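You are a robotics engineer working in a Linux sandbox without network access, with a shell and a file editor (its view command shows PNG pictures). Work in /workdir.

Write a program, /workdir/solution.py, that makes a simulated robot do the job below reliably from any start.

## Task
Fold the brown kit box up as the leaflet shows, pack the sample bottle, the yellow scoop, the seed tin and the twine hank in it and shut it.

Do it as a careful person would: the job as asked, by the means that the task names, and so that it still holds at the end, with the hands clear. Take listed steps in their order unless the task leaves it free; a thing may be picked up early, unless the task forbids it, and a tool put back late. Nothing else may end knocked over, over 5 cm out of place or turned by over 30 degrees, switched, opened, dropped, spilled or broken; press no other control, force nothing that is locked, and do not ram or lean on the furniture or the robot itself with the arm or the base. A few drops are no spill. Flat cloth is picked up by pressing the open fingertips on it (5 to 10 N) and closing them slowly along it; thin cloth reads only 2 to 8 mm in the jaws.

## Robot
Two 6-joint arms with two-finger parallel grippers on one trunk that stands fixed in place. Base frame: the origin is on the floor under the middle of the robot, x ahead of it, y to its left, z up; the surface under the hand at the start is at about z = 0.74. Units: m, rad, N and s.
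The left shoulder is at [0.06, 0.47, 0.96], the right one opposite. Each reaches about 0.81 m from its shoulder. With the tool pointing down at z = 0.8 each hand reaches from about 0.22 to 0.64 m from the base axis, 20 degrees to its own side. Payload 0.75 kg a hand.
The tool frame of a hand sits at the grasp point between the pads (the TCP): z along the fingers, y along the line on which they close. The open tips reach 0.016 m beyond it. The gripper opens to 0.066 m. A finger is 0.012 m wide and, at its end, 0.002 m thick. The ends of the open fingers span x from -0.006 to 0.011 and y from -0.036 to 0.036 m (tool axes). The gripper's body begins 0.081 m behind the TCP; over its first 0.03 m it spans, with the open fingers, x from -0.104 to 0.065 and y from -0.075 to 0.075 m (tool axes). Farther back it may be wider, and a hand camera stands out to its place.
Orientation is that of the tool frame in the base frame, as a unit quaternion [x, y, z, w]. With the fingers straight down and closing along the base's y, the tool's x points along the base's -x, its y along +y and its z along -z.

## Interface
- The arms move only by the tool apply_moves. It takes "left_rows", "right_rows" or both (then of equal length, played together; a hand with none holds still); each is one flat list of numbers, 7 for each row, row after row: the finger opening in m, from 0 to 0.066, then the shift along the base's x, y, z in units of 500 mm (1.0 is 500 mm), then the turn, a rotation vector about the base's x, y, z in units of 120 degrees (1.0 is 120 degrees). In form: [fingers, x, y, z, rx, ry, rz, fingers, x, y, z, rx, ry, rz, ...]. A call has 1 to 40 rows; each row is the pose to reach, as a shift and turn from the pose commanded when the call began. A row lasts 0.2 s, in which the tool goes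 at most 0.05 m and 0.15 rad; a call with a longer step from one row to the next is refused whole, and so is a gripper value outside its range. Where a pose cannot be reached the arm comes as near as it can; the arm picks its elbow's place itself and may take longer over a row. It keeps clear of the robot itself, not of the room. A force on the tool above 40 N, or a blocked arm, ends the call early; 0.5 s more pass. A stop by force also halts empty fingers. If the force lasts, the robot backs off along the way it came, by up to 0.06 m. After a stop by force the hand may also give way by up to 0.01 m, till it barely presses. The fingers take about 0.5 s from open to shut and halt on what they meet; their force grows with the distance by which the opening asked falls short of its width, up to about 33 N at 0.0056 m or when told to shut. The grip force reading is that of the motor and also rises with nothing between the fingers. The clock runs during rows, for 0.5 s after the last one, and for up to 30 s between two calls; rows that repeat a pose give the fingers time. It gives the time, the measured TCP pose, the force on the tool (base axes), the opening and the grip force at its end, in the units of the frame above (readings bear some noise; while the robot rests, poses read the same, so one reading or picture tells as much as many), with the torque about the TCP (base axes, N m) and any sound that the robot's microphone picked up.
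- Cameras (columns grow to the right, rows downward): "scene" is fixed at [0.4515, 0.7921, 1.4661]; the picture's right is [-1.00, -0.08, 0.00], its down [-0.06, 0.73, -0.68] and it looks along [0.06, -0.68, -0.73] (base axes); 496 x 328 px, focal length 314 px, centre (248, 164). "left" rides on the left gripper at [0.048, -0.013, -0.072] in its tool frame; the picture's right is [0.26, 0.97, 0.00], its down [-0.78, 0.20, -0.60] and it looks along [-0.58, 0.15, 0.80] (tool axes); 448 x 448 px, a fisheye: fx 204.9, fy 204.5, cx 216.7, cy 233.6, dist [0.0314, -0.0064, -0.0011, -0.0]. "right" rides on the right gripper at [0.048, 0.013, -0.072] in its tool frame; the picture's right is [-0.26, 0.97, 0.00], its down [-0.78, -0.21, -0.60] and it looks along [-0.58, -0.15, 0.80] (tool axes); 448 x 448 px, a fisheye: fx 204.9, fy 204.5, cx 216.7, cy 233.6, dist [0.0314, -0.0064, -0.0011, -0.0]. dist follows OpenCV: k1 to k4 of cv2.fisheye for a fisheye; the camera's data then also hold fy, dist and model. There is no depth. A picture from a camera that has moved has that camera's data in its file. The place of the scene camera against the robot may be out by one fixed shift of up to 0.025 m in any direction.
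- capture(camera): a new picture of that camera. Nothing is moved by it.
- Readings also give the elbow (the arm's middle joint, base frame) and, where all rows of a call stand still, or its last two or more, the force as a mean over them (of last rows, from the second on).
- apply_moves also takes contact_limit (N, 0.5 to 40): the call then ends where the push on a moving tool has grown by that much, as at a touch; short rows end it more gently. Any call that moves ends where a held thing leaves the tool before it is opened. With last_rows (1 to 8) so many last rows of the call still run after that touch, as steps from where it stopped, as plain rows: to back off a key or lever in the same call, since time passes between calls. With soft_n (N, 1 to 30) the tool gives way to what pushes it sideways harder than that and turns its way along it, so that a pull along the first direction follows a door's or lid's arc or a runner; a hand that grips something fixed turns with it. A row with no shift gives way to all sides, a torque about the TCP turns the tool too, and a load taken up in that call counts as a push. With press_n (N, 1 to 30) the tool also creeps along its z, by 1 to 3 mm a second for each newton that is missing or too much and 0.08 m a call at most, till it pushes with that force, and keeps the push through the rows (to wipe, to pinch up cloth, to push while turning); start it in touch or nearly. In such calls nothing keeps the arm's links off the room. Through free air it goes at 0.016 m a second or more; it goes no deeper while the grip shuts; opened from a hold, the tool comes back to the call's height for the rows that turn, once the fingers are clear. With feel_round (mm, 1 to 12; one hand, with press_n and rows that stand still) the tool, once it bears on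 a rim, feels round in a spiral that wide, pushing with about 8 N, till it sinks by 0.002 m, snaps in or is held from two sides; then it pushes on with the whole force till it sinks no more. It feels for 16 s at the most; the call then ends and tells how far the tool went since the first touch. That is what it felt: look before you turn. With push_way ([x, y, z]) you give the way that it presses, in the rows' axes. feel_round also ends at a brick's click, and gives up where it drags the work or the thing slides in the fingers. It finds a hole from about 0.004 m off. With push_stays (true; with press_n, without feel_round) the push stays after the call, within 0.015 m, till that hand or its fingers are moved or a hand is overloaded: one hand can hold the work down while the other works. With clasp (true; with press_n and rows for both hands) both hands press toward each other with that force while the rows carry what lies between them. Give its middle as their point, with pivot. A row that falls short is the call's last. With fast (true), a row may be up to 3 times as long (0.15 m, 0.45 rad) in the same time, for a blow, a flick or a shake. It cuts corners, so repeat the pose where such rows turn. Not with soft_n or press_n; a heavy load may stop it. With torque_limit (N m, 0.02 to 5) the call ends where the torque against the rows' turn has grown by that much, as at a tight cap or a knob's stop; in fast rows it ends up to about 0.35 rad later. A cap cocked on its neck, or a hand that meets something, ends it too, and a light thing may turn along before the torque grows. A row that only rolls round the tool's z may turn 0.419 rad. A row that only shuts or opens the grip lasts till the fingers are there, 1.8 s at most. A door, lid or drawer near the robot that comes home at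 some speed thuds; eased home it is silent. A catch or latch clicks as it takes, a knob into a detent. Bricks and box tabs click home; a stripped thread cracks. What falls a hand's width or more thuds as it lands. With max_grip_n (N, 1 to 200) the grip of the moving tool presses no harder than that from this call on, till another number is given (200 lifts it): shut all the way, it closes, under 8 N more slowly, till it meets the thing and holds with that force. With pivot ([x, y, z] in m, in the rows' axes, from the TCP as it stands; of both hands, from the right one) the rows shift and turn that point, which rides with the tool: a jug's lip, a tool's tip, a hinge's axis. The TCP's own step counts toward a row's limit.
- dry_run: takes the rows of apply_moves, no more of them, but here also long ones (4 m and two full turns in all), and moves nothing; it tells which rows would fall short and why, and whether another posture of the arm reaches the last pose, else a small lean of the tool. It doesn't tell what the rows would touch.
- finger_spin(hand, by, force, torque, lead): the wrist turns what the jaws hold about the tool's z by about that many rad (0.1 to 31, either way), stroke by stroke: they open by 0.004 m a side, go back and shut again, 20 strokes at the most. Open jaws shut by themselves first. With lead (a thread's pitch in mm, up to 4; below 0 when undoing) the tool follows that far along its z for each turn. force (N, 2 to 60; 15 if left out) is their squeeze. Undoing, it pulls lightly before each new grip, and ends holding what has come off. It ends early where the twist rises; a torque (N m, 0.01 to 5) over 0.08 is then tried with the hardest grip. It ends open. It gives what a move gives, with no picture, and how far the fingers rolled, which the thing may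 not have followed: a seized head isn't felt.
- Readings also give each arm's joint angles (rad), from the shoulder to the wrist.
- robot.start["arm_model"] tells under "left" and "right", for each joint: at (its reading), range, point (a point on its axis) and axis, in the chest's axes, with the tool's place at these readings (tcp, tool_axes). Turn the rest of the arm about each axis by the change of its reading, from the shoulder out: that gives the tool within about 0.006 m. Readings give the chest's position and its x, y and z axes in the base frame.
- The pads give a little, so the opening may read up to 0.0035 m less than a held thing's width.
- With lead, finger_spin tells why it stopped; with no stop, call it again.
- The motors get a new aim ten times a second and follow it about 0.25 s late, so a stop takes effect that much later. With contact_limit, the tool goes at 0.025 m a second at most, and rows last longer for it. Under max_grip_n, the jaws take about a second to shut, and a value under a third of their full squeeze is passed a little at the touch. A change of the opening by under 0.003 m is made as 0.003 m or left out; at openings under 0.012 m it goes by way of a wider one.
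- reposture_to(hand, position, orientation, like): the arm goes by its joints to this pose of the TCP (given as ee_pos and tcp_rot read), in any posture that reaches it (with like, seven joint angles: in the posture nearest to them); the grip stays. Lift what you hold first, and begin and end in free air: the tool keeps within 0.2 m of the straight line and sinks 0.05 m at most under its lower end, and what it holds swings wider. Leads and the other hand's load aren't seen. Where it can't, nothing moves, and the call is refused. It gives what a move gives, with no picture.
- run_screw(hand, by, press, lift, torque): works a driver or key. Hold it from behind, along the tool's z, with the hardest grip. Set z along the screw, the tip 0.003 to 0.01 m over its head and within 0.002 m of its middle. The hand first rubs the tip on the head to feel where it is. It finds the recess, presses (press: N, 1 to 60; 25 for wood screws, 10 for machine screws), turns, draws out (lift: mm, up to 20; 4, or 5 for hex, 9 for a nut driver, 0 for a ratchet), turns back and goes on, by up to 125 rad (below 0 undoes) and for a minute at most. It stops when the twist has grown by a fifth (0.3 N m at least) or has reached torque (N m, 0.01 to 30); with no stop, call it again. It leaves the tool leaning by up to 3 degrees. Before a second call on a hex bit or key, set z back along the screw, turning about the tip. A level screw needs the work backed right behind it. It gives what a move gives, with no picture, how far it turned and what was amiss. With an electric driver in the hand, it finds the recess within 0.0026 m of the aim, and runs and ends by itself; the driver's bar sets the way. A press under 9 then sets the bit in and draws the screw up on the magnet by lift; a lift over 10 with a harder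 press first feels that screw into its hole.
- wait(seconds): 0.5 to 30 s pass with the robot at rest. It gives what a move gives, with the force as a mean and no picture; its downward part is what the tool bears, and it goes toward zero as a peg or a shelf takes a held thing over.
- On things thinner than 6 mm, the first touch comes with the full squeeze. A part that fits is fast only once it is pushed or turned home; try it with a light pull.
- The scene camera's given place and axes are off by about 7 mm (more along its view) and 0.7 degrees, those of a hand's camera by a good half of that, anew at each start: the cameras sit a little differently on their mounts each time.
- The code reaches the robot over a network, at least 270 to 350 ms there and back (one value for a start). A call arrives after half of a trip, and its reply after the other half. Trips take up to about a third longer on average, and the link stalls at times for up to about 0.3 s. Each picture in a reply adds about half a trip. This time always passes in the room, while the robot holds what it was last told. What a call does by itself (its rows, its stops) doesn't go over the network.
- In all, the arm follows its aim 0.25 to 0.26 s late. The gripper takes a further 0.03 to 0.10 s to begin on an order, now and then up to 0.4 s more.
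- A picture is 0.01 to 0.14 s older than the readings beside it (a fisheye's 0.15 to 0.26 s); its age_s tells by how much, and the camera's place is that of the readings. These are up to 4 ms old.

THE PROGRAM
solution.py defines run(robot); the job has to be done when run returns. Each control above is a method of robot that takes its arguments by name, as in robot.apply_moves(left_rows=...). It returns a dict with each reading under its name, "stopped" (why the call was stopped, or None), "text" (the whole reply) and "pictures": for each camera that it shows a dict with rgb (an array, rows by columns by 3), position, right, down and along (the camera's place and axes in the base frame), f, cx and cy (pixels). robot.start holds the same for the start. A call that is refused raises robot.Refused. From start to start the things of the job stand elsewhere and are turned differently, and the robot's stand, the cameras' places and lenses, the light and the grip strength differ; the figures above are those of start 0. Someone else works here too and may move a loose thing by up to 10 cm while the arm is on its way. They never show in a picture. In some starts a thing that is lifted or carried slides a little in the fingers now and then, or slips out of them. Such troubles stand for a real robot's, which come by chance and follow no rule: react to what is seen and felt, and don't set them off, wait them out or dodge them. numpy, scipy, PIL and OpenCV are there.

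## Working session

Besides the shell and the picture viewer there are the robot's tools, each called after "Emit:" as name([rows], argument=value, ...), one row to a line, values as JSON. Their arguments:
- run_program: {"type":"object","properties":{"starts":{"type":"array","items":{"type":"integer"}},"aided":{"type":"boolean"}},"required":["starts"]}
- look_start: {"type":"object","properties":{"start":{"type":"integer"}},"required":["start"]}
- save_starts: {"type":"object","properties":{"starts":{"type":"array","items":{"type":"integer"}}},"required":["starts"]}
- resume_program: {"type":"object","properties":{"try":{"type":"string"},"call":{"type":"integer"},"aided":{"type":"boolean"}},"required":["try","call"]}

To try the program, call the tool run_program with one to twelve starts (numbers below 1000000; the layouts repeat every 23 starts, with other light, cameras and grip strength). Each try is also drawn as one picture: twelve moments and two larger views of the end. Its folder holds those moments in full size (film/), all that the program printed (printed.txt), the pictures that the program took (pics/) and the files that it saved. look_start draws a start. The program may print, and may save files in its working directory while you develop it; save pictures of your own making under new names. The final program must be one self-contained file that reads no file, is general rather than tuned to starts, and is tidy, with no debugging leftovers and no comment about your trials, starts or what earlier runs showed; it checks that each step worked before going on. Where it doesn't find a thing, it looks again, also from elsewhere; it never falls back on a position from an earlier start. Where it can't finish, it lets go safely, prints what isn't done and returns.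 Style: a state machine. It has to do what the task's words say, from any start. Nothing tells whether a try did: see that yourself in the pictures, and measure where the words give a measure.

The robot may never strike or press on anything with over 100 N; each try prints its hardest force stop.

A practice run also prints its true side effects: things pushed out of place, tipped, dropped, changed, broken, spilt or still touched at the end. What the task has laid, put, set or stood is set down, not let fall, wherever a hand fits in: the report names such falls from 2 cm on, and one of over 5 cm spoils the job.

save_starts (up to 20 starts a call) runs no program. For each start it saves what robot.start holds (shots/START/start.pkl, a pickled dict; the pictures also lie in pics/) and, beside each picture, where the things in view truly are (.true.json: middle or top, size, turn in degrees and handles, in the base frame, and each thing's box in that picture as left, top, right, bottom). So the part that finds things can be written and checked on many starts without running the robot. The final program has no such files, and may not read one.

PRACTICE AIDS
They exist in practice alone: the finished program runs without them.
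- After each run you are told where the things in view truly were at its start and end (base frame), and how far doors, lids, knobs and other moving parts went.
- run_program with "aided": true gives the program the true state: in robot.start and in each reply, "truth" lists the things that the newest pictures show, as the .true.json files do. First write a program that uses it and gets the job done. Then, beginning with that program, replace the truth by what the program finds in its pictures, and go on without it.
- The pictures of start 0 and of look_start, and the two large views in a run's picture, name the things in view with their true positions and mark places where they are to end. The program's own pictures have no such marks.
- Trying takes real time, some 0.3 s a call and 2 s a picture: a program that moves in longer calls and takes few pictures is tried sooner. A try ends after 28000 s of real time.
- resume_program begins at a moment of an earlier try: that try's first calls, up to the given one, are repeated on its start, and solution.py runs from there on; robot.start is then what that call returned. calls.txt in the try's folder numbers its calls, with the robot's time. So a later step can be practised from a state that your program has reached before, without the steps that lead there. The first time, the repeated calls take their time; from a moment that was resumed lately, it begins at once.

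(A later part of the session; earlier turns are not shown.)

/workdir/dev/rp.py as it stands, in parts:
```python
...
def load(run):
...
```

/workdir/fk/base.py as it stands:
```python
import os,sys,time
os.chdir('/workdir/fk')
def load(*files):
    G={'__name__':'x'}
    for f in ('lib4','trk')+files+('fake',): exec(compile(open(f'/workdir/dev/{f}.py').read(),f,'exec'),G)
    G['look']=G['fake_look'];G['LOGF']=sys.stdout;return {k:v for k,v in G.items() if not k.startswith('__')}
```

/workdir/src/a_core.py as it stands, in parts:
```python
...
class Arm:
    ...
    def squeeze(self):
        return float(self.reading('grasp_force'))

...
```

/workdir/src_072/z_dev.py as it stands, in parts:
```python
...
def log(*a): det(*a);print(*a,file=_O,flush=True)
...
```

```bash
cd /workdir && for s in 49 50 51 52 53; do echo "== $s"; grep -v '^put.* r(\|^carry  c[0-9]* t[0-9+]* $' runs/074_start$s/out.txt | cut -c1-125 | head -48; done
```

```text
== 49
layout 3
fold_up left side psi120 r342 c9 t17+48 ls=71 
press_flat left side psi117 r387 c38 t79+26 ls=85 lfe=-14 lbe=-14 
fold_up right side psi90 r463 c56 t126+64 rs=44 
fold_up right side psi92 r463 c90 t190+24 rs=71 
press_flat right side psi93 r461 c104 t214+27 rs=88 rfe=-32 rbe=-32 
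turn_ear right front ear c125 t263+19 rfe=86 
turn_ear left front ear c132 t282+23 lfe=86 
fold_up inner psi68 r431 c139 t305+47 T=17(-12) 
curl inner c165 t352+33 T=53 
fold_up front psi73 r416 c178 t386+36 F=46 
roll  c195 t422+26 F=89 T=78 I=100 rs=90 ls=88 lfe=90 
  ! heard: click, click
press_ridge  c208 t448+10 T=84(-4) I=95 
turn_ear right back ear c213 t458+27 rfe=90 rbe=85 
turn_ear left back ear c221 t485+22 lbe=84 
fold_up right wing psi87 r494 c236 t529+50 rw=91 
fold_up left wing psi87 r478 c266 t590+50 lw=89 
fold_up flap psi80 r416 c302 t667+43 flap=46 
raise_back  c324 t710+21 L=3 
search  c333 t740+55 TROUBLE a good is not to be found
RECOVER a good is not to be found
survey  c354 t803+2 B=34 
put sample bottle l(0,180,0) c377 t857+15 ttle:-37,-21,12,0 coop:202,-151,19,31  tin:148,-283,19,31 hank:242,-227,19,31
RECOVER the seed tin is not in the jaws
survey  c406 t926+3 
put seed tin l(-15,0,0) c429 t981+13 ttle:-33,-30,12,9 coop:209,-154,19,32  tin:-47,23,12,-1 hank:250,-229,19,32
put twine hank l(0,0,0) c456 t1041+14 ttle:-32,-29,12,10 coop:211,-147,19,33  tin:-48,23,12,0 hank:44,-20,12,1
put yellow scoop l(0,180,0) c483 t1104+14 ttle:-33,-30,12,9 coop:34,24,12,2  tin:-47,24,12,0 hank:43,-24,12,-1
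put sample bottle l(0,180,0) c499 t1134+11 ttle:-40,-15,12,1 coop:34,26,12,3  tin:-52,39,12,9 hank:44,-24,12,-1
put seed tin l(0,0,0) c515 t1160+11 B=12(+17) ttle:-36,-29,12,4 coop:34,24,12,3  tin:-58,27,12,-2 hank:44,-23,12,-1
push_over  c537 t1202+21 L=61 rbe=89(-6) lbe=90(-7) 
take_over  c544 t1223+14 B=91 L=63 flap=50(-4) 
tuck  c550 t1237+24 B=90 L=79 flap=103 
press  c565 t1261+15 B=87 L=93 flap=87 
end t1287 F=89 T=85 I=94 B=87 L=93 rs=89 rfe=90 rbe=90 ls=89 lfe=90 lbe=89 lw=88 rw=90 flap=87 ttle:-37,-27,12,4 coop:36,26,1
== 50
layout 4
drag  c5 t8+12 
fold_up left side psi171 r320 c10 t19+65 ls=70 
  ! stopped in row 2 (left hand): the force on the tool passed its limit at 49 N (the readings
press_flat left side psi108 r387 c50 t104+29 ls=92(-39) lfe=-39(+14) lbe=-39 
fold_up left side psi110 r394 c65 t132+8 TROUBLE the box does not show where it should
RECOVER the box does not show where it should
survey  c72 t147+3 
press_flat left side psi111 r390 c74 t151+30 lfe=-42(+11) lbe=-42 
fold_up right side psi89 r448 c93 t193+64 rs=69 
  ! stopped in row 2 (left hand): the force on the tool passed its limit at 50 N (the readings
press_flat right side psi88 r445 c126 t257+24 rs=81 rfe=-27 rbe=-27 
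press_flat right side psi89 r445 c139 t280+29 rs=92 rfe=-40(-4) rbe=-40 
turn_ear right front ear c164 t333+19 rfe=86 
turn_ear left front ear c171 t352+26 ls=89 lfe=86 
fold_up inner psi68 r429 c178 t378+50 T=9 I=12 
curl inner c205 t428+33 T=45(-9) I=15(+8) 
fold_up front psi74 r412 c218 t460+35 F=44 
roll  c235 t495+26 F=90 T=78 I=100 rfe=90 lfe=90 
  ! heard: click, click
press_ridge  c248 t521+10 
turn_ear right back ear c253 t531+27 rbe=85 
turn_ear left back ear c261 t558+24 lbe=85 
fold_up right wing psi87 r494 c276 t604+49 rw=90 
fold_up left wing psi89 r473 c306 t665+49 lw=87 
fold_up flap psi81 r411 c341 t740+59 flap=45 
raise_back  c373 t799+20 
put sample bottle l(-10,0,0) c391 t857+12 B=35 ttle:-41,-18,12,-1 coop:137,-174,19,26  tin:70,-301,19,26 hank:169,-252,19,26
put seed tin l(0,180,0) c418 t917+13 ttle:-38,-28,12,3 coop:141,-175,19,27  tin:-53,25,12,4 hank:174,-253,19,27
put twine hank l(0,0,0) c445 t978+12 ttle:-39,-26,12,3 coop:140,-172,19,27  tin:-53,26,12,3 hank:46,-20,12,1
put yellow scoop l(0,0,0) c472 t1037+12 ttle:-39,-26,12,3 coop:37,27,12,-1  tin:-53,26,12,3 hank:46,-20,12,1
push_over  c489 t1066+18 lbe=89(-6) L=61 
take_over  c496 t1085+14 B=90 rbe=90(-5) L=64 flap=48 
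tuck  c502 t1099+20 B=86(+6) L=83(-7) flap=91(+22) 
press  c515 t1119+15 B=87 L=95 flap=85 
end t1145 F=89 T=81 I=98 B=87 rs=90 rfe=90 rbe=89 ls=90 lfe=90 lbe=89 L=95 lw=88 rw=89 flap=85 ttle:-38,-23,12,3 coop:38,30,1
== 51
layout 5
fold_up left side psi61 r417 c9 t16+47 ls=72 
  ! stopped in row 1 (left hand): the force on the tool passed its limit at 50 N (the readings
press_flat left side psi85 r395 c39 t75+27 ls=91 lfe=-40 lbe=-40 
fold_up right side psi115 r375 c61 t116+46 rs=70 
  ! stopped in row 2 (left hand): the force on the tool passed its limit at 51 N (the readings
press_flat right side psi116 r377 c85 t162+26 rs=91 rfe=-40 rbe=-40 
turn_ear right front ear c110 t211+26 rfe=86 
turn_ear left front ear c118 t237+24 lfe=86 
fold_up inner psi69 r431 c125 t261+31 T=6 I=14 
curl inner c142 t292+32 T=43(-5) I=19(+4) 
fold_up front psi75 r411 c155 t324+36 F=45 
roll  c172 t360+28 F=90 T=77 I=102 rfe=90 lfe=90 
  ! heard: click, click
press_ridge  c188 t388+11 T=84(-4) I=95 
turn_ear right back ear c194 t399+27 rbe=37(-76) TROUBLE the box does not show where it should
RECOVER the box does not show where it should
survey  c205 t435+2 
turn_ear right back ear c216 t459+16 rbe=85 
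turn_ear left back ear c222 t475+24 lbe=85 
fold_up right wing psi87 r482 c237 t521+65 rw=88 
fold_up left wing psi88 r481 c276 t598+48 lw=88 
fold_up flap psi79 r418 c311 t672+43 T=91(-6) I=88(+6) flap=46 
raise_back  c334 t715+20 
put twine hank l(0,0,0) c362 t796+13 B=35 ttle:139,-277,19,10 coop:244,-259,19,10  tin:147,-363,19,10 hank:45,-20,12,-1
put seed tin l(0,180,0) c389 t858+13 ttle:146,-278,19,11 coop:251,-258,19,11  tin:-51,27,12,0 hank:46,-21,12,0
put sample bottle l(0,180,0) c416 t920+13 ttle:-39,-20,12,0 coop:252,-254,19,11  tin:-52,34,12,3 hank:46,-20,12,0
RECOVER the yellow scoop is not in the jaws
survey  c433 t960+3 
put yellow scoop l(0,180,0) c456 t1014+14 ttle:-39,-21,12,-1 coop:36,26,12,-2  tin:-53,33,12,3 hank:44,-25,12,0
push_over  c473 t1045+18 L=61 lbe=89(-6) 
take_over  c480 t1063+14 B=90 L=62 rbe=90(-5) flap=49 
tuck  c486 t1077+20 B=86(+5) L=83(-6) flap=100(+17) 
press  c499 t1097+15 B=86 L=94 flap=85 
end t1123 F=89 T=91 I=88 B=86 L=94 rs=90 rfe=90 rbe=90 rw=88 ls=90 lfe=90 lbe=89 flap=85 lw=88 ttle:-39,-18,12,-1 coop:37,29,
== 52
layout 6
drag  c9 t17+9 
fold_up left side psi118 r410 c14 t26+48 ls=70 
  ! stopped in row 2 (left hand): the force on the tool passed its limit at 56 N (the readings
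press_flat left side psi118 r409 c39 t73+25 ls=82 lfe=-30(-5) lbe=-30 
press_flat left side psi118 r401 c54 t99+29 ls=91 lfe=-39 lbe=-39 
fold_up right side psi88 r466 c73 t141+47 rs=70 
press_flat right side psi87 r463 c98 t187+25 rs=81 rbe=-10 rfe=-10 
press_flat right side psi88 r463 c111 t212+26 rs=90 rbe=-32 rfe=-32 
turn_ear right front ear c132 t260+19 rfe=87 
turn_ear left front ear c139 t279+24 lfe=85 
fold_up inner psi68 r427 c146 t303+49 T=6(+5) I=17(-8) 
curl inner c173 t352+32 T=38 I=23 
fold_up front psi74 r414 c186 t384+35 F=44 
roll  c203 t418+28 F=90 T=76(-4) I=102(-5) lfe=90 rfe=90 
  ! heard: click, click
press_ridge  c219 t446+10 T=81(-8) I=98 
turn_ear right back ear c224 t456+26 rbe=-2(-28) TROUBLE the box does not show where it should
RECOVER the box does not show where it should
survey  c235 t493+13 TROUBLE the box is not to be found
survey  c244 t515+13 TROUBLE the box is not to be found
survey  c253 t536+13 TROUBLE the box is not to be found
hold_down  c259 t549+10 TROUBLE the box does not show where it should
RECOVER the box does not show where it should
survey  c267 t569+13 TROUBLE the box is not to be found
survey  c276 t591+13 TROUBLE the box is not to be found
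survey  c285 t612+13 TROUBLE the box is not to be found
hold_down  c291 t625+10 TROUBLE the box does not show where it should
RECOVER the box does not show where it should
survey  c299 t645+13 TROUBLE the box is not to be found
survey  c308 t667+13 TROUBLE the box is not to be found
survey  c317 t689+13 TROUBLE the box is not to be found
hold_down  c323 t702+10 TROUBLE the box does not show where it should
RECOVER the box does not show where it should
survey  c331 t721+13 TROUBLE the box is not to be found
survey  c340 t743+13 TROUBLE the box is not to be found
survey  c349 t765+13 TROUBLE the box is not to be found
hold_down  c355 t778+10 TROUBLE the box does not show where it should
RECOVER the box does not show where it should
survey  c363 t797+13 TROUBLE the box is not to be found
survey  c372 t819+12 TROUBLE the box is not to be found
survey  c381 t840+13 TROUBLE the box is not to be found
hold_down  c387 t853+10 TROUBLE the box does not show where it should
RECOVER the box does not show where it should
survey  c395 t873+13 TROUBLE the box is not to be found
survey  c404 t895+13 TROUBLE the box is not to be found
survey  c413 t916+13 TROUBLE the box is not to be found
hold_down  c419 t930+10 TROUBLE the box does not show where it should
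== 53
layout 7
drag  c9 t17+10 
fold_up left side psi97 r436 c14 t27+49 ls=71 
press_flat left side psi97 r436 c39 t76+26 ls=90 lfe=-36 lbe=-37 
fold_up right side psi91 r471 c59 t116+72 rs=70 
press_flat right side psi90 r472 c94 t188+29 rs=90 rfe=-37 rbe=-37 
turn_ear right front ear c121 t241+20 rfe=87 
turn_ear left front ear c128 t262+23 lfe=84 
fold_up inner psi68 r425 c135 t285+42 T=4(+12) I=24(-16) 
curl inner c156 t327+33 T=7(+25) I=56(-27) 
fold_up front psi74 r414 c169 t360+40 F=41 
roll  c188 t400+38 F=49(-4) I=76(-33) 
roll  c205 t439+27 I=50(-9) 
roll  c218 t466+34 I=84(-13) 
ABORT too many roll
end t500 F=52 T=7 I=84 rs=90 rfe=87 rbe=-37 ls=90 lfe=87 lbe=-36 ttle:-268,554,19,27 coop:-173,602,19,27  tin:-237,474,19,27 
```

```bash
cd /workdir && for s in 47 52 51 50; do echo "== $s"; awk '/^roll /{f=1} f{print} /^turn_ear right back/{if(f)exit}' runs/074_start$s/det.txt | cut -c1-150; done
```

```text
== 47
roll  c195 t399+29 F=89 T=79 I=100 rfe=90 ls=90 lfe=90 
   c212 press_ridge l -34,-63,88 32,-63,88 e3 F7/4 g65.9/66/0 
 #51 press_ridge  450,336,153 d-1,-1,1 t0 lbe=-28(-6) 0.1s
  ! heard: click, click
   c214 press_ridge l -31,-63,49 34,-63,49 e3 F15/14 g65.9/66/0 T81 I98
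   c215 press_ridge l -31,-63,90 34,-63,91 e2 F10/-10 g65.9/66/0 
 #52 press_ridge  450,336,153 d-1,-1,1 t0 T=81 I=98 lbe=-28(-6) 0.1s
press_ridge  c211 t428+10 T=81 I=98 
   c218 turn_ear l 135,84,63 113,100,63 e2 F6/6 g26.6/26/0 
 #53 turn_ear  451,335,153 d-0,-2,1 t0 lbe=-28(-6) 0.1s
   c220 turn_ear l 125,90,28 124,92,28 e2 F6/4 g2.2/0/14 
   c222 turn_ear l 90,29,30 92,29,30 e2 F16/-8 g2.2/0/14 rbe37 mv-109,-182
   c223 turn_ear l 67,73,65 67,52,65 e1 F9/-9 g20.5/20/0 rbe-4 mv-26,27
 #54 turn_ear LOST 451,335,153 d164,-105,-106 t0 rbe=-4(-34) lbe=-28(-6) 2.2s
turn_ear right back ear c216 t438+27 rbe=-4(-34) TROUBLE the box does not show where it should
== 52
roll  c203 t418+28 F=90 T=76(-4) I=102(-5) lfe=90 rfe=90 
   c220 press_ridge l -32,-63,86 33,-63,86 e1 F4/3 g65.8/66/0 
 #53 press_ridge  444,337,154 d4,1,-0 t0 0.1s
  ! heard: click, click
   c222 press_ridge l -31,-63,48 35,-63,48 e2 F9/9 g65.5/66/0 T81 I98
   c223 press_ridge l -33,-62,91 33,-62,91 e1 F8/-8 g65.8/66/0 
 #54 press_ridge  444,338,154 d3,2,-0 t0 T=81(-8) I=98 0.1s
press_ridge  c219 t446+10 T=81(-8) I=98 
   c226 turn_ear l 132,87,64 110,100,64 e1 F7/7 g25.6/26/0 
 #55 turn_ear  446,338,153 d5,2,-1 t0 0.1s
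   c228 turn_ear l 121,93,28 119,94,28 e1 F6/6 g2.2/0/14 
   c230 turn_ear l 91,30,30 93,29,30 e1 F14/-7 g2.2/0/15 rbe40 mv-104,-180
   c231 turn_ear l 66,73,65 67,54,65 e1 F10/-10 g19.6/20/0 rbe-2 mv-31,33
 #56 turn_ear LOST 446,338,153 d153,-106,-99 t0 rbe=-2(-28) 2.2s
turn_ear right back ear c224 t456+26 rbe=-2(-28) TROUBLE the box does not show where it should
== 51
roll  c172 t360+28 F=90 T=77 I=102 rfe=90 lfe=90 
   c189 press_ridge l -34,-63,88 32,-63,87 e3 F6/6 g66.0/66/0 
 #45 press_ridge  447,342,156 d-6,-1,1 t0 0.1s
   c191 press_ridge l -31,-63,47 35,-63,47 e2 F9/9 g65.8/66/0 T80 I99
  ! heard: click, click
   c192 press_ridge l -32,-63,47 34,-63,47 e1 F9/9 g65.7/66/0 T84 I95
   c193 press_ridge l -33,-62,91 33,-62,91 e1 F8/-8 g66.0/66/0 
 #46 press_ridge  447,342,155 d-6,-1,0 t0 T=84(-4) I=95 0.1s
press_ridge  c188 t388+11 T=84(-4) I=95 
   c196 turn_ear l 134,82,64 115,99,63 e1 F6/6 g25.7/26/0 
 #47 turn_ear  448,343,155 d-5,-0,0 t0 0.1s
   c198 turn_ear l 125,89,28 123,91,28 e1 F5/4 g2.3/0/12 
   c200 turn_ear l 90,29,30 92,29,30 e1 F14/-8 g2.3/0/13 rbe43 mv-100,-178
   c201 turn_ear l 67,73,65 67,54,65 e2 F8/-8 g19.8/20/0 rbe37 mv-97,59
 #48 turn_ear LOST 448,343,155 d67,-98,-62 t0 rbe=37(-76) 2.3s
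turn_ear right back ear c194 t399+27 rbe=37(-76) TROUBLE the box does not show where it should
== 50
roll  c235 t495+26 F=90 T=78 I=100 rfe=90 lfe=90 
   c249 press_ridge l -33,-63,85 32,-63,84 e1 F6/6 g65.7/66/0 
 #62 press_ridge  444,339,154 d3,-7,-1 t0 0.1s
  ! heard: click, click
   c251 press_ridge l -31,-63,47 34,-62,47 e2 F14/14 g65.0/66/0 T81 I98
   c252 press_ridge l -34,-63,91 32,-63,91 e2 F8/-8 g65.7/66/0 
 #63 press_ridge  445,339,154 d4,-7,-1 t0 0.1s
press_ridge  c248 t521+10 
   c255 turn_ear l 135,81,62 115,98,62 e2 F7/6 g25.9/26/0 
 #64 turn_ear  446,338,154 d5,-8,-1 t0 0.1s
   c257 turn_ear l 127,90,26 126,92,26 e4 F5/2 g2.3/0/16 rbe-42
   c259 turn_ear l 89,33,31 91,32,31 e4 F14/-6 g2.5/0/16 flap2 rbe157
   c260 turn_ear l 64,74,69 65,53,69 e6 F7/-6 g20.3/20/0 rbe85
 #65 turn_ear  445,339,154 d4,-7,-1 t0 rbe=85 0.6s
turn_ear right back ear c253 t531+27 rbe=85 
```

```bash
cd /workdir && for s in 47 52 51 50; do echo "== $s"; awk '/^fold_up front/{f=1} f{print} /^roll /{if(f)exit}' runs/074_start$s/det.txt | cut -c1-150; done; python - <<'E'
import pickle,numpy as np
np.set_printoptions(precision=1,suppress=True)
for s in (47,50):
    L=pickle.load(open(f'runs/074_start{s}/log.pkl','rb'))
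    for i,r in enumerate(L):
        if r['tag'] in('turn_ear','press_ridge','roll','sweep','leave') and i<66 and i>25: print(s,i,r['tag'],np.array(r['last']['right_ee_pos'])*1000,r['last']['right_contact_force'])
E
```

```text
== 47
fold_up front psi73 r423 c178 t364+35 F=42 
   c196 sweep l 1,-103,107 1,-133,80 e3 F17/4 g40.0/40/0 
 #49 sweep  448,341,153 d-2,0,0 t0 T=54(-12) I=4(+14) lbe=-28(-6) 0.1s
   c198 sweep l 1,-106,61 1,-136,34 e1 F15/5 g40.0/40/0 
   c199 sweep l -0,-31,42 -0,-67,30 e4 F14/2 g37.4/38/0 F91 T92 I10 rfe91 ls90 lfe96
   c200 trim l -0,-31,42 -0,-67,30 e4 F8/1 g37.8/38/1 
  ! stopped in row 7 (left hand): the held thing left the tool; the commanded pose is now the 
   c202 sweep l -2,-38,26 -2,-67,26 e3 F9/7 g28.4/29/2 T98 I37 lfe92
   c203 trim l -3,-39,26 -3,-68,26 e3 F9/8 g28.4/29/2 
   c204 squeeze_home l -1,-41,5 -1,-73,10 e2 F13/9 g31.7/30/10 I50 mv-0,-4
   c205 squeeze_home l 1,-67,8 1,-75,8 e9 F3/-0 g7.9/0/32 T71 I109 lfe90 mv2,-4
   c206 squeeze_home l 0,-69,7 0,-77,7 e8 F8/3 g8.6/0/33 T78 I103
   c207 roll l -1,-47,7 0,-113,13 e3 F9/-8 g65.9/66/0 I100 mv-3,13
   c208 roll l 0,-49,94 1,-114,100 e5 F8/-7 g65.9/66/0 
   c210 roll l 1,-19,102 1,-85,102 e8 F11/-7 g65.9/66/0 
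 #50 roll  449,337,153 d-2,-0,1 t0 F=89 T=79 I=100 rfe=90 ls=90 lfe=90 lbe=-28(-6) 0.7s
roll  c195 t399+29 F=89 T=79 I=100 rfe=90 ls=90 lfe=90 
== 52
fold_up front psi74 r414 c186 t384+35 F=44 
   c204 sweep l 2,-101,108 2,-130,82 e3 F5/3 g39.6/40/0 
 #51 sweep  445,343,155 d4,1,-0 t0 0.1s
   c206 sweep l 1,-102,62 1,-131,36 e2 F15/5 g39.6/40/0 
   c207 sweep l 0,-30,41 0,-66,29 e5 F14/3 g37.9/38/4 F91 T68 I36 rfe90 lfe92
   c208 trim l 0,-30,41 0,-66,29 e6 F11/-1 g37.9/38/3 
  ! stopped in row 6 (left hand): the held thing left the tool; the commanded pose is now the 
   c210 sweep l 0,-39,26 0,-67,26 e1 F8/8 g28.2/29/0 F88 T94 I42 lfe90
   c211 trim l 0,-39,26 0,-67,26 e1 F11/6 g28.2/29/2 
   c212 squeeze_home l 1,-39,3.4 1,-70,7 e3 F9/8 g31.6/30/2 T97 I54
   c213 squeeze_home l 1,-66,9 1,-74,9 e8 F7/-1 g8.1/0/32 F90 T69 I111 mv0,-8
   c214 squeeze_home l 1,-68,7 1,-77,8 e7 F6/2 g8.7/0/34 T76 I105
   c215 roll l 1,-46,5 1,-111,12 e4 F9/-9 g65.8/66/0 I102 mv-2,16
   c216 roll l -1,-46,95 -0,-111,101 e3 F7/-7 g65.8/66/0 
   c218 roll l -1,-20,104 -0,-86,104 e6 F13/-5 g65.8/66/0 
 #52 roll  444,338,154 d4,2,-0 t0 F=90 T=76(-4) I=102(-5) rfe=90 lfe=90 0.6s
roll  c203 t418+28 F=90 T=76(-4) I=102(-5) lfe=90 rfe=90 
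== 51
fold_up front psi75 r411 c155 t324+36 F=45 
   c173 sweep l 2,-102,108 2,-132,82 e3 F12/4 g39.8/40/0 
 #43 sweep  445,346,156 d-7,-0,1 t0 0.1s
   c175 sweep l -0,-103,64 -0,-133,37 e1 F5/4 g39.8/40/0 
   c176 sweep l -1,-30,40 -1,-67,28 e6 F13/1 g38.0/38/1 F91 T75 I29 rs88 rfe90 lfe90
   c177 trim l -1,-31,41 -0,-67,28 e6 F4/-3 g38.0/38/2 
  ! stopped in row 6 (left hand): the held thing left the tool; the commanded pose is now the 
   c179 sweep l -1,-38,25 -1,-66,25 e2 F8/6 g28.3/29/2 T98 I38 rs90
   c180 trim l -1,-38,25 -1,-67,25 e2 F8/6 g28.2/29/1 
   c181 squeeze_home l 1,-41,4.0 1,-72,8 e2 F7/6 g31.5/30/1 I57
   c182 squeeze_home l 1,-66,9 1,-75,9 e9 F8/-2 g8.3/0/27 T70 I110 mv-0,-7
   c183 squeeze_home l 1,-68,6 1,-76,6 e7 F7/-1 g8.8/0/28 T77 I104
   c184 roll l 1,-45,5 1,-111,12 e3 F10/-9 g66.0/66/0 I102 mv-2,12
   c185 roll l -0,-44,95 0,-110,101 e4 F8/-8 g66.0/66/0 
   c187 roll l 3,-20,102 3,-86,102 e9 F9/-8 g66.0/66/0 
 #44 roll  445,342,155 d-8,-1,0 t0 F=90 T=77 I=102 rfe=90 lfe=90 0.7s
roll  c172 t360+28 F=90 T=77 I=102 rfe=90 lfe=90 
== 50
fold_up front psi74 r412 c218 t460+35 F=44 
   c236 sweep l 2,-102,108 2,-132,81 e2 F8/3 g40.1/40/0 
 #60 sweep  442,340,154 d2,-6,-2 t0 0.1s
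   c238 sweep l 1,-104,64 1,-134,37 e2 F9/4 g40.1/40/0 
   c239 sweep l -0,-30,43 -0,-66,30 e4 F7/2 g38.0/38/2 F91 T77 I23 rfe90 lfe90
   c240 trim l -0,-30,43 -0,-66,30 e4 F2/-1 g38.0/38/1 
   c241 sweep l -0,-39,27 -0,-66,27 e2 F8/7 g27.7/29/1 T98 I36 rs90
   c242 trim l -0,-39,27 -0,-67,27 e2 F8/7 g27.9/29/2 
   c243 squeeze_home l 2,-39,4.0 2,-70,8 e3 F11/9 g31.3/30/2 I57
   c244 squeeze_home l 2,-58,9 2,-66,9 e2 F14/-1 g8.1/0/32 T70 I110 flap2
   c245 squeeze_home l 1,-58,7 1,-66,8 e4 F9/2 g8.6/0/33 T75 I105 flap0
   c246 roll l -1,-35,11 -1,-101,17 e2 F8/-8 g65.7/66/0 T78 I100
   c247 roll l -0,-18,110 -1,-84,110 e1 F8/-8 g65.7/66/0 
 #61 roll  443,338,154 d2,-8,-1 t0 F=90 T=78 I=100 rfe=90 lfe=90 0.7s
roll  c235 t495+26 F=90 T=78 I=100 rfe=90 lfe=90 
47 26 leave [ 329.9 -308.   966.9] [-0.5, 0.6, -1.4]
47 31 turn_ear [342.5 106.1 757.9] [2.4, 3.7, 24.1]
47 32 turn_ear [342.5 106.2 758.1] [-3.3, -7.6, 21.0]
47 33 turn_ear [342.5 106.2 758.1] [-3.6, -6.8, 20.1]
47 34 turn_ear [343.1 106.  758.2] [-1.7, -6.6, 20.6]
47 39 leave [343.  105.9 758.1] [-2.4, -6.9, 23.0]
47 43 leave [343.  106.  758.1] [-2.0, -6.7, 23.6]
47 48 leave [342.9 106.  758.1] [-2.7, -6.8, 22.2]
47 49 sweep [342.9 106.  758.1] [-2.3, -7.7, 23.5]
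47 50 roll [342.8 106.6 758.8] [-2.2, -5.1, 0.7]
47 51 press_ridge [342.8 106.6 758.8] [-2.6, -6.5, -0.4]
47 52 press_ridge [342.8 106.6 758.8] [-3.1, -5.2, -0.2]
47 53 turn_ear [342.8 106.6 758.8] [-2.6, -6.6, 1.3]
47 54 turn_ear [342.8 106.6 758.8] [-1.9, -5.3, 0.9]
50 30 leave [ 330.6 -308.8  967.6] [9.9, 5.6, 0.8]
50 33 leave [ 330.6 -308.8  967.5] [-1.0, -0.4, -0.5]
50 36 leave [ 330.6 -308.8  967.5] [-0.8, -0.7, 0.1]
50 41 turn_ear [337.8 114.9 766.8] [2.6, 1.0, 18.6]
50 42 turn_ear [337.8 115.  766.8] [1.8, 2.2, 20.0]
50 43 turn_ear [337.8 114.9 766.8] [2.0, 1.8, 20.0]
50 44 turn_ear [338.1 115.  766.8] [1.6, 0.5, 20.1]
50 50 leave [338.1 114.8 766.7] [-2.4, -6.0, 23.3]
50 54 leave [338.  114.8 766.7] [-1.8, -6.7, 22.5]
50 59 leave [337.8 114.7 766.6] [-2.2, -7.4, 23.3]
50 60 sweep [337.8 114.7 766.7] [-2.2, -5.4, 22.2]
50 61 roll [338.  114.9 766.8] [-1.3, -4.3, 19.8]
50 62 press_ridge [338.  114.9 766.8] [-2.0, -4.2, 21.1]
50 63 press_ridge [338.  114.9 766.8] [-1.9, -4.5, 19.6]
50 64 turn_ear [338.  114.9 766.8] [-2.1, -4.9, 20.5]
50 65 turn_ear [338.  114.9 766.8] [-0.8, -4.4, 19.8]
```

```bash
cd /workdir; grep -rh "held thing" runs/*/printed.txt runs/*/*.txt 2>/dev/null | awk '{ if (length($0)>100) print }' | sort | uniq | head -3 | cut -c1-500; awk '/^fold_up inner/{f=1} f{print} /^fold_up front/{if(f)exit}' runs/074_start53/det.txt | cut -c1-130 | head -16;  awk '/^turn_ear left front/{f=1} f{print} /^fold_up inner/{if(f)exit}' runs/074_start53/det.txt | cut -c1-130
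```

```text
fold_up inner psi68 r425 c135 t285+42 T=4(+12) I=24(-16) 
   c157 scoop l 1,-118,67 1,-156,50 e6 F16/2 g42.0/42/0 
 #37 scoop  444,349,155 d2,6,0 t0 T=4(+10) I=24(-13) lbe=-36(-6) 0.1s
   c159 scoop l -1,-79,2.8 -1,-123,2.1 e9 F18/18 g43.8/42/5 F3 T18 I54
 #38 scoop  445,347,155 d3,4,0 t0 T=18(-5) I=54(-44) lbe=-36(-6) 0.4s
   c161 scoop l -1,-91,3.9 -1,-133,4.1 e3 F12/11 g41.9/42/0 F-0 T15 I49
 #39 scoop  444,346,155 d1,3,-0 t0 F=-0 T=15 I=49(-38) lbe=-36(-6) 0.4s
   c163 curl l -0,-91,4.1 -0,-116,33 e3 F17/16 g37.4/39/0 T18 I92
   c164 curl l -0,-92,4.4 -0,-140,4.6 e1 F14/12 g48.6/48/0 T7 I49
   c165 curl l 0,-93,4.2 0,-110,24 e2 F16/14 g26.0/28/0 T16 I108
   c166 curl l -1,-94,3.9 -1,-130,3.9 e1 F16/13 g35.9/38/0 T8 I63
   c167 curl l -1,-93,11 -1,-159,11 e3 F8/-7 g65.7/66/0 I56
   c168 leave l -1,-21,135 -1,-87,135 e3 F15/-3 g65.7/66/0 
 #40 leave  445,348,155 d2,5,0 t0 T=7(+25) I=56(-27) lbe=-36(-6) 0.5s
curl inner c156 t327+33 T=7(+25) I=56(-27) 
   c170 hover l 1,-76,71 1,-142,71 e3 F14/2 g65.7/66/0 
turn_ear left front ear c128 t262+23 lfe=84 
   c136 hover l -0,-95,28 -0,-161,28 e3 F6/4 g66.0/66/0 
 #32 hover  444,351,155 d2,8,0 t0 lbe=-36(-6) 0.1s
   c138 hover l 2,-93,7 2,-159,7 e2 F10/4 g66.0/66/0 
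   c139 land l 1,-92,1.9 0,-158,0.6 e2 F19/16 g66.0/66/0 
 #33 land  444,351,155 d2,8,0 t0 lbe=-36(-6) 0.1s
   c141 rock l 0,-92,6 0,-158,-0.6 e0 F21/18 g65.7/66/0 
   c142 rock l 0,-91,2.5 0,-157,4.2 e0 F18/17 g66.0/66/0 
   c143 rock l 0,-92,3.2 0,-157,-0.5 e0 F17/15 g65.9/66/0 
   c144 rock l 0,-92,2.5 0,-158,1.0 e0 F16/16 g66.0/66/0 
   c145 bite l -0,-91,2.5 -0,-156,0.0 e1 F23/20 g64.4/63/4 
   c146 bite l -0,-92,2.4 -0,-156,-0.1 e1 F24/22 g64.2/54/10 
   c147 roll_up l -0,-91,2.7 -0,-153,15 e1 F25/17 g63.1/54/10 T10 I10
   c148 roll_up l -0,-91,2.9 0,-136,36 e1 F27/24 g55.1/51/8 T15 I43
   c149 lower l -0,-91,6 -0,-156,3.8 e2 F11/4 g65.7/66/0 T4 I17
 #34 fold_up  441,351,156 d-1,8,1 t0 T=4(+9) I=17(-11) lbe=-36(-6) 0.4s
   c151 land l 1,-90,1.0 1,-156,-0.5 e2 F16/16 g65.9/66/1 
 #35 land  440,351,156 d-2,8,1 t0 T=4(+8) I=17(-9) lbe=-36(-6) 0.1s
   c153 roll_up l -0,-90,0.9 -1,-137,24 e2 F24/23 g52.6/50/7 T14 I53
   c154 lower l -2,-91,7 -2,-156,4.8 e2 F8/-8 g65.7/66/0 T4 I24
   c155 leave l 1,-24,130 1,-89,130 e3 F15/-3 g65.7/66/0 
 #36 leave  444,348,156 d2,5,1 t0 T=4(+12) I=24(-16) lbe=-36(-6) 0.5s
fold_up inner psi68 r425 c135 t285+42 T=4(+12) I=24(-16) 
```

```bash
cd /workdir; sed -n 1,200p dev/fake.py | grep -n -i "crease\|yield\|rest" | cut -c1-220 | head -20
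```

```text
39:        s.rest=np.array([sets.get(n,sets.get(n.rstrip('LR'),0.)) for n in NAMES[1:]],float);d.qpos[s.Q]=np.radians(s.rest+[sets.get(n.rstrip('LR')+'+',0) for n in NAMES[1:]]);m.dof_frictionloss[s.V]=0.07*s.M0
40:        d.qpos[:7]=[c[0],c[1],0.7415,math.cos(rad(yaw/2)),0,0,math.sin(rad(yaw/2))];s.A={};s.hard=0;s.stops=0;s.clicked=False;s.peak=s.rest.copy()
45:        goal=s.rest.copy();k=IDX['front']-1
51:            for f in np.linspace(0,1,25): s.rest=goal.copy();s.rest[k]*=f;s.run(0.02)
53:    def creases(s):
54:        th=np.degrees(s.d.qpos[s.Q]);s.peak=np.maximum(s.peak,th);s.rest=np.minimum(np.maximum(s.rest,np.minimum(0.58*th-6.5,th-11.2)),np.where(th<0,np.maximum(0.58*th+6.5,th+11.2),th+13))
55:        span=np.where(th>s.rest,np.maximum((s.rest+6.5)/0.58-s.rest,11.2),np.maximum(((abs(s.rest)+6.5)/0.58-abs(s.rest))*np.where(s.rest<0,1,0.6),13))
56:        s.m.jnt_stiffness[s.J]=s.M0/np.radians(span);s.m.qpos_spring[s.Q]=np.radians(s.rest)
80:            for k in (0,1): s.creases();mujoco.mj_step(s.m,d,5);e=slice(d.ne,d.ne+d.nf);fr[d.efc_id[e]]+=d.efc_force[e]/2
```

```bash
cd /workdir && for d in runs/074_start* runs/072_start*; do echo -n "${d: -7} "; awk '/^turn_ear left front/{f=1} f&&/roll_up|curl l|scoop l/{printf "%s:",substr($2,1,1); for(i=9;i<=NF;i++) printf "%s ",$i; printf "| "} /^curl inner/{if(f)exit}' $d/det.txt | cut -c1-210; echo; done | grep -v '^$'; sed -n 25,58p dev/fake.py | cut -c1-260
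```

```text
start46 r:T10 I10 | r:T21 I38 | s:| s:F4 T25 I38 | c:F-0 T66 | c:T34 I21 | c:T83 I36 | c:T43 I20 | c:| 
start47 r:T10 I10 | r:T39 I16 | r:T45 I15 | s:| s:F2 T55 I14 | s:F-0 T49 I10 | c:T92 | c:T46 I4 | c:T104 I10 | c:T56 I4 | c:T54 | 
start48 r:T10 I10 | r:T23 I36 | s:| s:T32 I35 | c:T72 I33 | c:T36 I17 | c:T87 I30 | c:T44 I17 | c:| 
start49 r:| r:T10 I10 | r:F0 T41 I15 | s:| s:T54 I13 flap-0 | s:T48 I9 | c:T90 I11 | c:T45 I3 | c:T104 I10 | c:T54 I3 | c:| 
start50 r:T10 I10 | r:T4 I1 | r:T13 I8 | r:T26 I33 | s:| s:F4 T35 I32 | s:F0 T31 I27 | c:T75 I31 | c:T37 I15 | c:T89 I27 | c:T45 I15 | c:| 
start51 r:T10 I10 | r:T20 I38 | s:| s:F3 T32 I37 | s:F1 T28 I32 | c:T70 I38 | c:T34 I19 | c:T85 I34 | c:T43 I19 | c:| 
start52 r:T10 I10 | r:T3 I5 | r:T8 I11 | r:T18 I41 | s:| s:F2 T30 I42 | s:F0 T27 I38 | c:T61 I46 | c:T31 I24 | c:T78 I43 | c:T41 I25 | c:T38 | 
start53 r:T10 I10 | r:T15 I43 | r:T14 I53 | s:| s:F3 T18 I54 | s:F-0 T15 I49 | c:T18 I92 | c:T7 I49 | c:T16 I108 | c:T8 I63 | c:I56 | 
start23 r:T10 I10 | r:T5 I-1 | r:T13 I6 | r:T40 I16 | c:| c:F3 T45 I14 | c:F-0 T95 I12 | c:T49 I3 | 
start24 r:T11 I10 | r:T23 I36 | c:| c:F3 T27 I36 | c:F0 T74 | c:T37 I19 | 
start25 r:T10 I10 | r:T16 I43 | c:| c:F5 T20 I42 | c:F-0 T63 I50 | c:T31 I26 | 
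start27 r:T10 I10 | r:T13 I46 | c:| c:F11 T18 I45 | c:F0 T22 I88 | c:T9 I46 | 
start28 r:T10 I10 | r:I1 | r:T17 I5 | r:T44 I16 | c:| c:F8 T50 I14 | c:F0 T95 I12 | c:T50 I4 | 
start33 
start42 
            a+=f'<body pos="{f(pos[i])}" gravcomp="1"><inertial pos="0 0 .05" mass=".3" diaginertia=".001 .001 .001"/><joint name="{h}{i}" axis="{f(ax[i])}" armature="{KJ[i]*0.002}" damping="{KJ[i]*0.1}" frictionloss="{FRIC[i]}" solimpfriction="0.99 0.999 0.00
            act+=f'<position name="{h}{i}" joint="{h}{i}" kp="{KJ[i]}"/>'
        a+=f'<body name="{h}" pos="0 0 .1997" gravcomp="1"><geom name="{h}body" type="box" size=".03 .076 .02" pos="0 0 -.101" mass=".01" contype="{2+8*(h=='left')}" conaffinity="{1+8*(h!='left')}"/><geom name="{h}cambody" type="box" size=".0845 .028 .022" pos
        for k in (1,-1):
            a+=f'<body gravcomp="1"><joint name="{h}f{k}" type="slide" axis="0 {k} 0" armature="1" damping="200" range="0 .033" solreflimit="0.004 1"/><geom name="{h}f{k}" type="mesh" mesh="fin{k}" mass=".05" contype="2" conaffinity="1" priority="1" friction="
            act+=f'<position name="{h}f{k}" joint="{h}f{k}" kp="6600" forcerange="-33 33"/>'
        eq+=f'<joint joint1="{h}f1" joint2="{h}f-1" solref="0.004 1" solimp="0.99 0.999 0.001"/>';arms+=a+'</body>'*7
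    return f'''<mujoco><compiler angle="radian"/><option timestep="0.002" integrator="implicitfast" cone="elliptic" impratio="80" iterations="30" tolerance="1e-7"/>
<default><geom density="170" friction="{mu}" solref="0.004 1" solimp="0.98 0.995 0.001"/></default><asset>{mesh}</asset>
<worldbody><geom name="table" type="plane" size="2 2 .1" pos="0 0 .74"/>{box}{arms}</worldbody><equality>{eq}</equality><actuator>{act}</actuator></mujoco>'''
class Fake:
    def __init__(s,c=(0.44,0.35),yaw=156,sets={},mu=0.6,mut=0.75,M=1.3,grip=30,hands={},seed=0,film=0,k={},click=False,shown=1.15):
        s.m=m=mujoco.MjModel.from_xml_string(fake_xml(mu,mut));s.d=d=mujoco.MjData(m);s.rng=np.random.default_rng(seed);s.gs=grip;s.own={};s.shown=shown;s.top=0;s.cap=200;s.film=film;s.frames=[];s.next=0
        s.J=np.array([m.joint(n).id for n in NAMES[1:]]);s.Q=m.jnt_qposadr[s.J];s.V=m.jnt_dofadr[s.J];s.M0=np.array([CLEN[n.rstrip('LR')]*M/1000*k.get(n,1) for n in NAMES[1:]])
        s.rest=np.array([sets.get(n,sets.get(n.rstrip('LR'),0.)) for n in NAMES[1:]],float);d.qpos[s.Q]=np.radians(s.rest+[sets.get(n.rstrip('LR')+'+',0) for n in NAMES[1:]]);m.dof_frictionloss[s.V]=0.07*s.M0
        d.qpos[:7]=[c[0],c[1],0.7415,math.cos(rad(yaw/2)),0,0,math.sin(rad(yaw/2))];s.A={};s.hard=0;s.stops=0;s.clicked=False;s.peak=s.rest.copy()
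        for h in SH:
            p,R=hands.get(h,(np.array([0.38,0.25*-SG[h],0.95]),DOWN));q=ik(h,p,R);i=m.joint(h+'0');a=m.actuator(h+'0').id
            s.A[h]=dict(q=slice(i.qposadr[0],i.qposadr[0]+6),f=i.qposadr[0]+6,a=a,qc=q-sag(h,q),g=0.066);A=s.A[h];A['cmd']=fk(h,A['qc'])
            d.qpos[A['q']]=q;d.qpos[A['f']:A['f']+2]=0.033
        goal=s.rest.copy();k=IDX['front']-1
        if click:
            s.clicked=True
            for n in('front','top','inner'): d.qpos[s.Q[IDX[n]-1]]=math.pi/2
        elif goal[k]:
            d.qpos[s.Q[k]]=0
            for f in np.linspace(0,1,25): s.rest=goal.copy();s.rest[k]*=f;s.run(0.02)
        s.run(0.4);s.start=s.reply()
    def creases(s):
        th=np.degrees(s.d.qpos[s.Q]);s.peak=np.maximum(s.peak,th);s.rest=np.minimum(np.maximum(s.rest,np.minimum(0.58*th-6.5,th-11.2)),np.where(th<0,np.maximum(0.58*th+6.5,th+11.2),th+13))
        span=np.where(th>s.rest,np.maximum((s.rest+6.5)/0.58-s.rest,11.2),np.maximum(((abs(s.rest)+6.5)/0.58-abs(s.rest))*np.where(s.rest<0,1,0.6),13))
        s.m.jnt_stiffness[s.J]=s.M0/np.radians(span);s.m.qpos_spring[s.Q]=np.radians(s.rest)
        if s.clicked:
            for n in('front','top','inner'): s.m.jnt_stiffness[s.J[IDX[n]-1]]=4;s.m.qpos_spring[s.Q[IDX[n]-1]]=math.pi/2
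```

```bash
cd /workdir
ls fk/*.py | tr '\n' ' '; cat fk/n6.py; cat fk/n9.py; cat fk/n0.py 2>/dev/null | head -60
```

```text
fk/base.py fk/m1.py fk/n1.py fk/n2.py fk/n3.py fk/n4.py fk/n5.py fk/n6.py fk/n7.py fk/n8.py fk/n9.py fk/new.py fk/ro.py fk/ro2.py fk/t1.py fk/t10.py fk/t11.py fk/t12.py fk/t13.py fk/t14.py fk/t15.py fk/t2.py fk/t3.py fk/t4.py fk/t5.py fk/t6.py fk/t7.py fk/t8.py fk/t9.py # folds from flat till kept, under random conditions; prints sets after each fold_up, stops, time
import sys,io,contextlib;sys.path.insert(0,'/workdir/fk')
from new import *
from multiprocessing import Pool
BEFORE={'inner':dict(side=84,fear=86),'front':dict(side=88,fear=86,inner=27,top=36),'flap':dict(side=88,fear=88,bear=85,wing=88,front=90,top=90,inner=90)}
PLACE={'right side':[((.48,.25),72),((.48,.30),115)],'right wing':[((.60,.22),72),((.58,.36),115)],'inner':[((.442,.343),155)],'front':[((.442,.343),155)],'flap':[((.38,.205),-16)]}
def world(seed,place,sets,P,click=False,**kw):
    r=np.random.default_rng(seed);c,yaw=place
    W=dict(M=r.uniform(1.1,1.7),mut=r.uniform(.6,.75),mu=r.uniform(.55,.7),k=dict(top=r.uniform(.96,1.1)),shown=r.uniform(.9,1.15));W.update(kw)
    G=make(f'p{os.getpid()}',c=c,yaw=yaw,sets=sets,click=click,**W);F=G['FOLDS']
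    for n in F: F[n]=F[n]._replace(**{k:v for k,v in P.items() if k in F[n]._fields and n==P.get('name',n)})
    G.get('PP',{}).update(P)
    job=G['Job'](G['Tap'](G['fake']));cell=job.cell;G['CELL'].append(cell);cell.look(cell.left);L=cell.left
    L.unsure=False;L.command=G['fake'].A['left']['cmd'][0]*1000,G['fake'].A['left']['cmd'][1]
    q=L.inverse(np.array([470,400,760.]),G['DOWNWARD']);e=np.radians(r.normal(size=6)*[0,.2,.3,1.2,1,.7])*P.get('err',1)
    L.correct(e,L.forward(q)[0]-L.forward(q+e)[0]+r.normal(size=3)*[1,1,1.5]*P.get('err',1),np.eye(3))
    cell.bring=lambda *a:0;cell.board=G['Place'](450-250j,0,750)
    return G,job,cell
def tips(G,cell):
    f=G['fake'];b=f.d.body('left');R=b.xmat.reshape(3,3);B=f.d.body('base');g=f.d.qpos[f.A['left']['f']];Rb=B.xmat.reshape(3,3)
    return ' '.join(','.join(f'{x:.1f}' for x in Rb.T@(b.xpos+R@[.0047,k*g,.016]-B.xpos)*1000+[0,0,1.5]) for k in(-1,1))+' F'+','.join(f'{x:.0f}' for x in Rb.T@f.true('left')[:3])+' R'+','.join(f'{x:.0f}' for x in Rb.T@f.wrench('left')[:3])
def one(a):
    P,name,seed=a;out=[]
    with contextlib.redirect_stdout(io.StringIO()):
        G,job,cell=world(seed,PLACE[name][seed%len(PLACE[name])],BEFORE.get(name,{}),P,name=='flap')
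        G['WATCH']={'right side':['sideR'],'right wing':['wingR'],'flap':['flap']}.get(name,['front','top','inner'])
        if P.get('trace'): G['fake'].trace=lambda f:G['job'].cell.robot.n in P['trace'] and G['det']('      ',G['OPT']['more'](),tips(G,cell));G['job']=job
        for k in range(3):
            try:
                if name in BEFORE: cell.hold_down(G['BY_RIDGE' if name=='flap' else 'BY_FLAP'])
                p=G['Pinch'](cell,name)
                if P.get('first'):
                    p.hover(p.fold.far);p.land(p.fold.far);ok=p.bite();p.lift();p.lower();cell.look(cell.left);out.append(f"{p.angle:.0f}"+'?'*(not ok));break
                p.fold_up()
            except G['Trouble'] as t: 
                out.append('X')
                if P.get('first'): break
                job.recover(t)
            a=G['bend'](cell.box,name);out.append(f"{a:.0f}"+(f"(T{cell.box['top']:.0f})" if name in('inner','front') else ''))
            if a>=G['FOLDS'][name].keep: break
    if P.get('show'): print(open('det.txt').read())
    return '>'.join(out)+'!'*G['fake'].stops,G['fake'].top,G['fake'].d.time
def study(sets,name,seeds=range(6)):
    with Pool(2) as pool:
        for P in sets:
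            r=pool.map(one,[(P,name,s) for s in seeds],1)
            print(name,' '.join(x[0] for x in r),f'F{np.mean([x[1] for x in r]):.0f} t{np.mean([x[2] for x in r]):.0f}',P,flush=True)
if __name__=='__main__': exec(sys.argv[1])
# the roll-over from pre-creased states under random conditions
from n6 import *
CASES=[(42,0),(0,50),(23,25),(6,50),(38,6),(3,56)]
def one(a):
    P,seed=a;out=[];r=np.random.default_rng(seed+99);T,I=P.get('TI') or CASES[seed%6]
    with contextlib.redirect_stdout(io.StringIO()):
        lo=P.get('side',80);sets=dict(sideR=r.uniform(lo,lo+2),sideL=r.uniform(lo,lo+2),fearR=P.get('ear',86)+r.uniform(-2,2),fearL=P.get('ear',86)+r.uniform(-2,2),front=r.uniform(41,47),top=T,inner=I)
        G,job,cell=world(seed,PLACE['inner'][0],sets,P,film=P.get('film',0));f=G['fake'];G['WATCH']=['front','top','inner','fearR','sideR'];box=cell.box
        if P.get('trace'): f.trace=lambda f:cell.robot.n in P['trace'] and G['det']('      ',G['OPT']['more'](),tips(G,cell))
        try:
            cell.hold_down(G['BY_FLAP']);c0=box.centre;G['RollOver'](cell).roll()
            if not f.clicked and box['front']<76: out.append('2');G['RollOver'](cell).roll()
            if not f.clicked and box['front']>76: out.append('r');G['press_ridge'](cell)
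        except G['Trouble'] as t: out.append('X')
    if P.get('show'): print(open('det.txt').read())
    if P.get('film'): f.sheet([((0,-55,35),0,0,130)],8,190,[x for x in f.frames if P['t'][0]<float(x[0])<P['t'][1]])
    a=f.angles();return f'{T}/{I}:'+''.join(out)+('ok' if f.clicked else f"F{a['front']:.0f}T{a['top']:.0f}I{a['inner']:.0f}")+'!'*f.stops,f.top,f.d.time,f.clicked
def study(sets,seeds=range(12)):
    with Pool(2) as pool:
        for P in sets:
            r=pool.map(one,[(P,s) for s in seeds],1)
            print(sum(x[3] for x in r),' '.join(f'[{s}]'+x[0] for s,x in zip(seeds,r) if not x[0].endswith(':ok')),f'F{np.mean([x[1] for x in r]):.0f} t{np.mean([x[2] for x in r]):.0f}',P,flush=True)
if __name__=='__main__': exec(sys.argv[1])
```

```bash
cd /workdir && cat fk/new.py | cut -c1-300; sed -n 60,125p dev/fake.py | grep -n "held" | cut -c1-300
```

```text
# runs the final-form program on the replica; the tracker is replaced by the truth
import os,sys,glob,re
sys.path.insert(0,'/workdir/fk')
from base import load
OLD=load()
import numpy as np
class Refused(Exception): pass
class F2(OLD['Fake']):
    Refused=Refused
    def reply(s,stop=None):
        r=super().reply(stop)
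        if s.clicked and not getattr(s,'told',0): s.told=1;r['text']+='\nheard: click, click'
        r['truth']=[dict(t,name=t['name'] if t['name']=='brown kit box' else t['name']) for t in r['truth']]
        return r
def make(tag='',extra=(),board=(450-250j,0),**kw):
    G={'__name__':'new'}
    os.makedirs(f'/workdir/fk/w{tag}',exist_ok=True);os.chdir(f'/workdir/fk/w{tag}')
    for f in sorted(glob.glob('/workdir/src/[a-g]_*.py'))+['/workdir/src/z_dev.py',*extra]: exec(compile(open(f).read(),f,'exec'),G)
    Cell,TRUE,TR=G['Cell'],G['TRUE'],G['TR']
    def look(s,*arms,search=None,rocking=False):
        s.robot.capture(camera=arms[0].name);b=TRUE['brown kit box'];box=s.box
        box.x[:2]=np.array(b['centre'][:2])*1000;box.x[5]+=G['wrap'](b['yaw']-box.x[5]);box.doubts={}
        now=G['truth']()
        for k,a in now.items(): box.x[6+G['NUMBER'][k]]=a+G.get('BIAS',{}).get(k,0)+G.get('NOISE',0)*s.robot.r.rng.normal()*(k in('back','lid','flap'))
        S=G['SAID'];ch=[f"{G['short'](k)}={a:.0f}" for k,a in now.items() if abs(a-S.get(k,0))>2.5];S.update(now)
        G['det'](f" # {G['who']()} {box.centre.real:.0f},{box.centre.imag:.0f},{G['wrap'](box.yaw):.0f} t{b['tilt']}",*ch,s.robot.r.contacts())
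        return True
    Cell.look=Cell.glance=look
    Cell.view=lambda s,arm:s.mounts.setdefault(arm,0)
    G['find_board']=lambda cell:G['Place'](*board,750)
    G['fake']=F2(**kw)
    G['OPT']['more']=lambda:' '.join(f'{k[0]}{a:.0f}' for k,a in G['fake'].angles().items() if k in G.get('WATCH',()))+' '+re.sub(r'\S+-Rf\S+ ?','',G['fake'].contacts())
    return G
```

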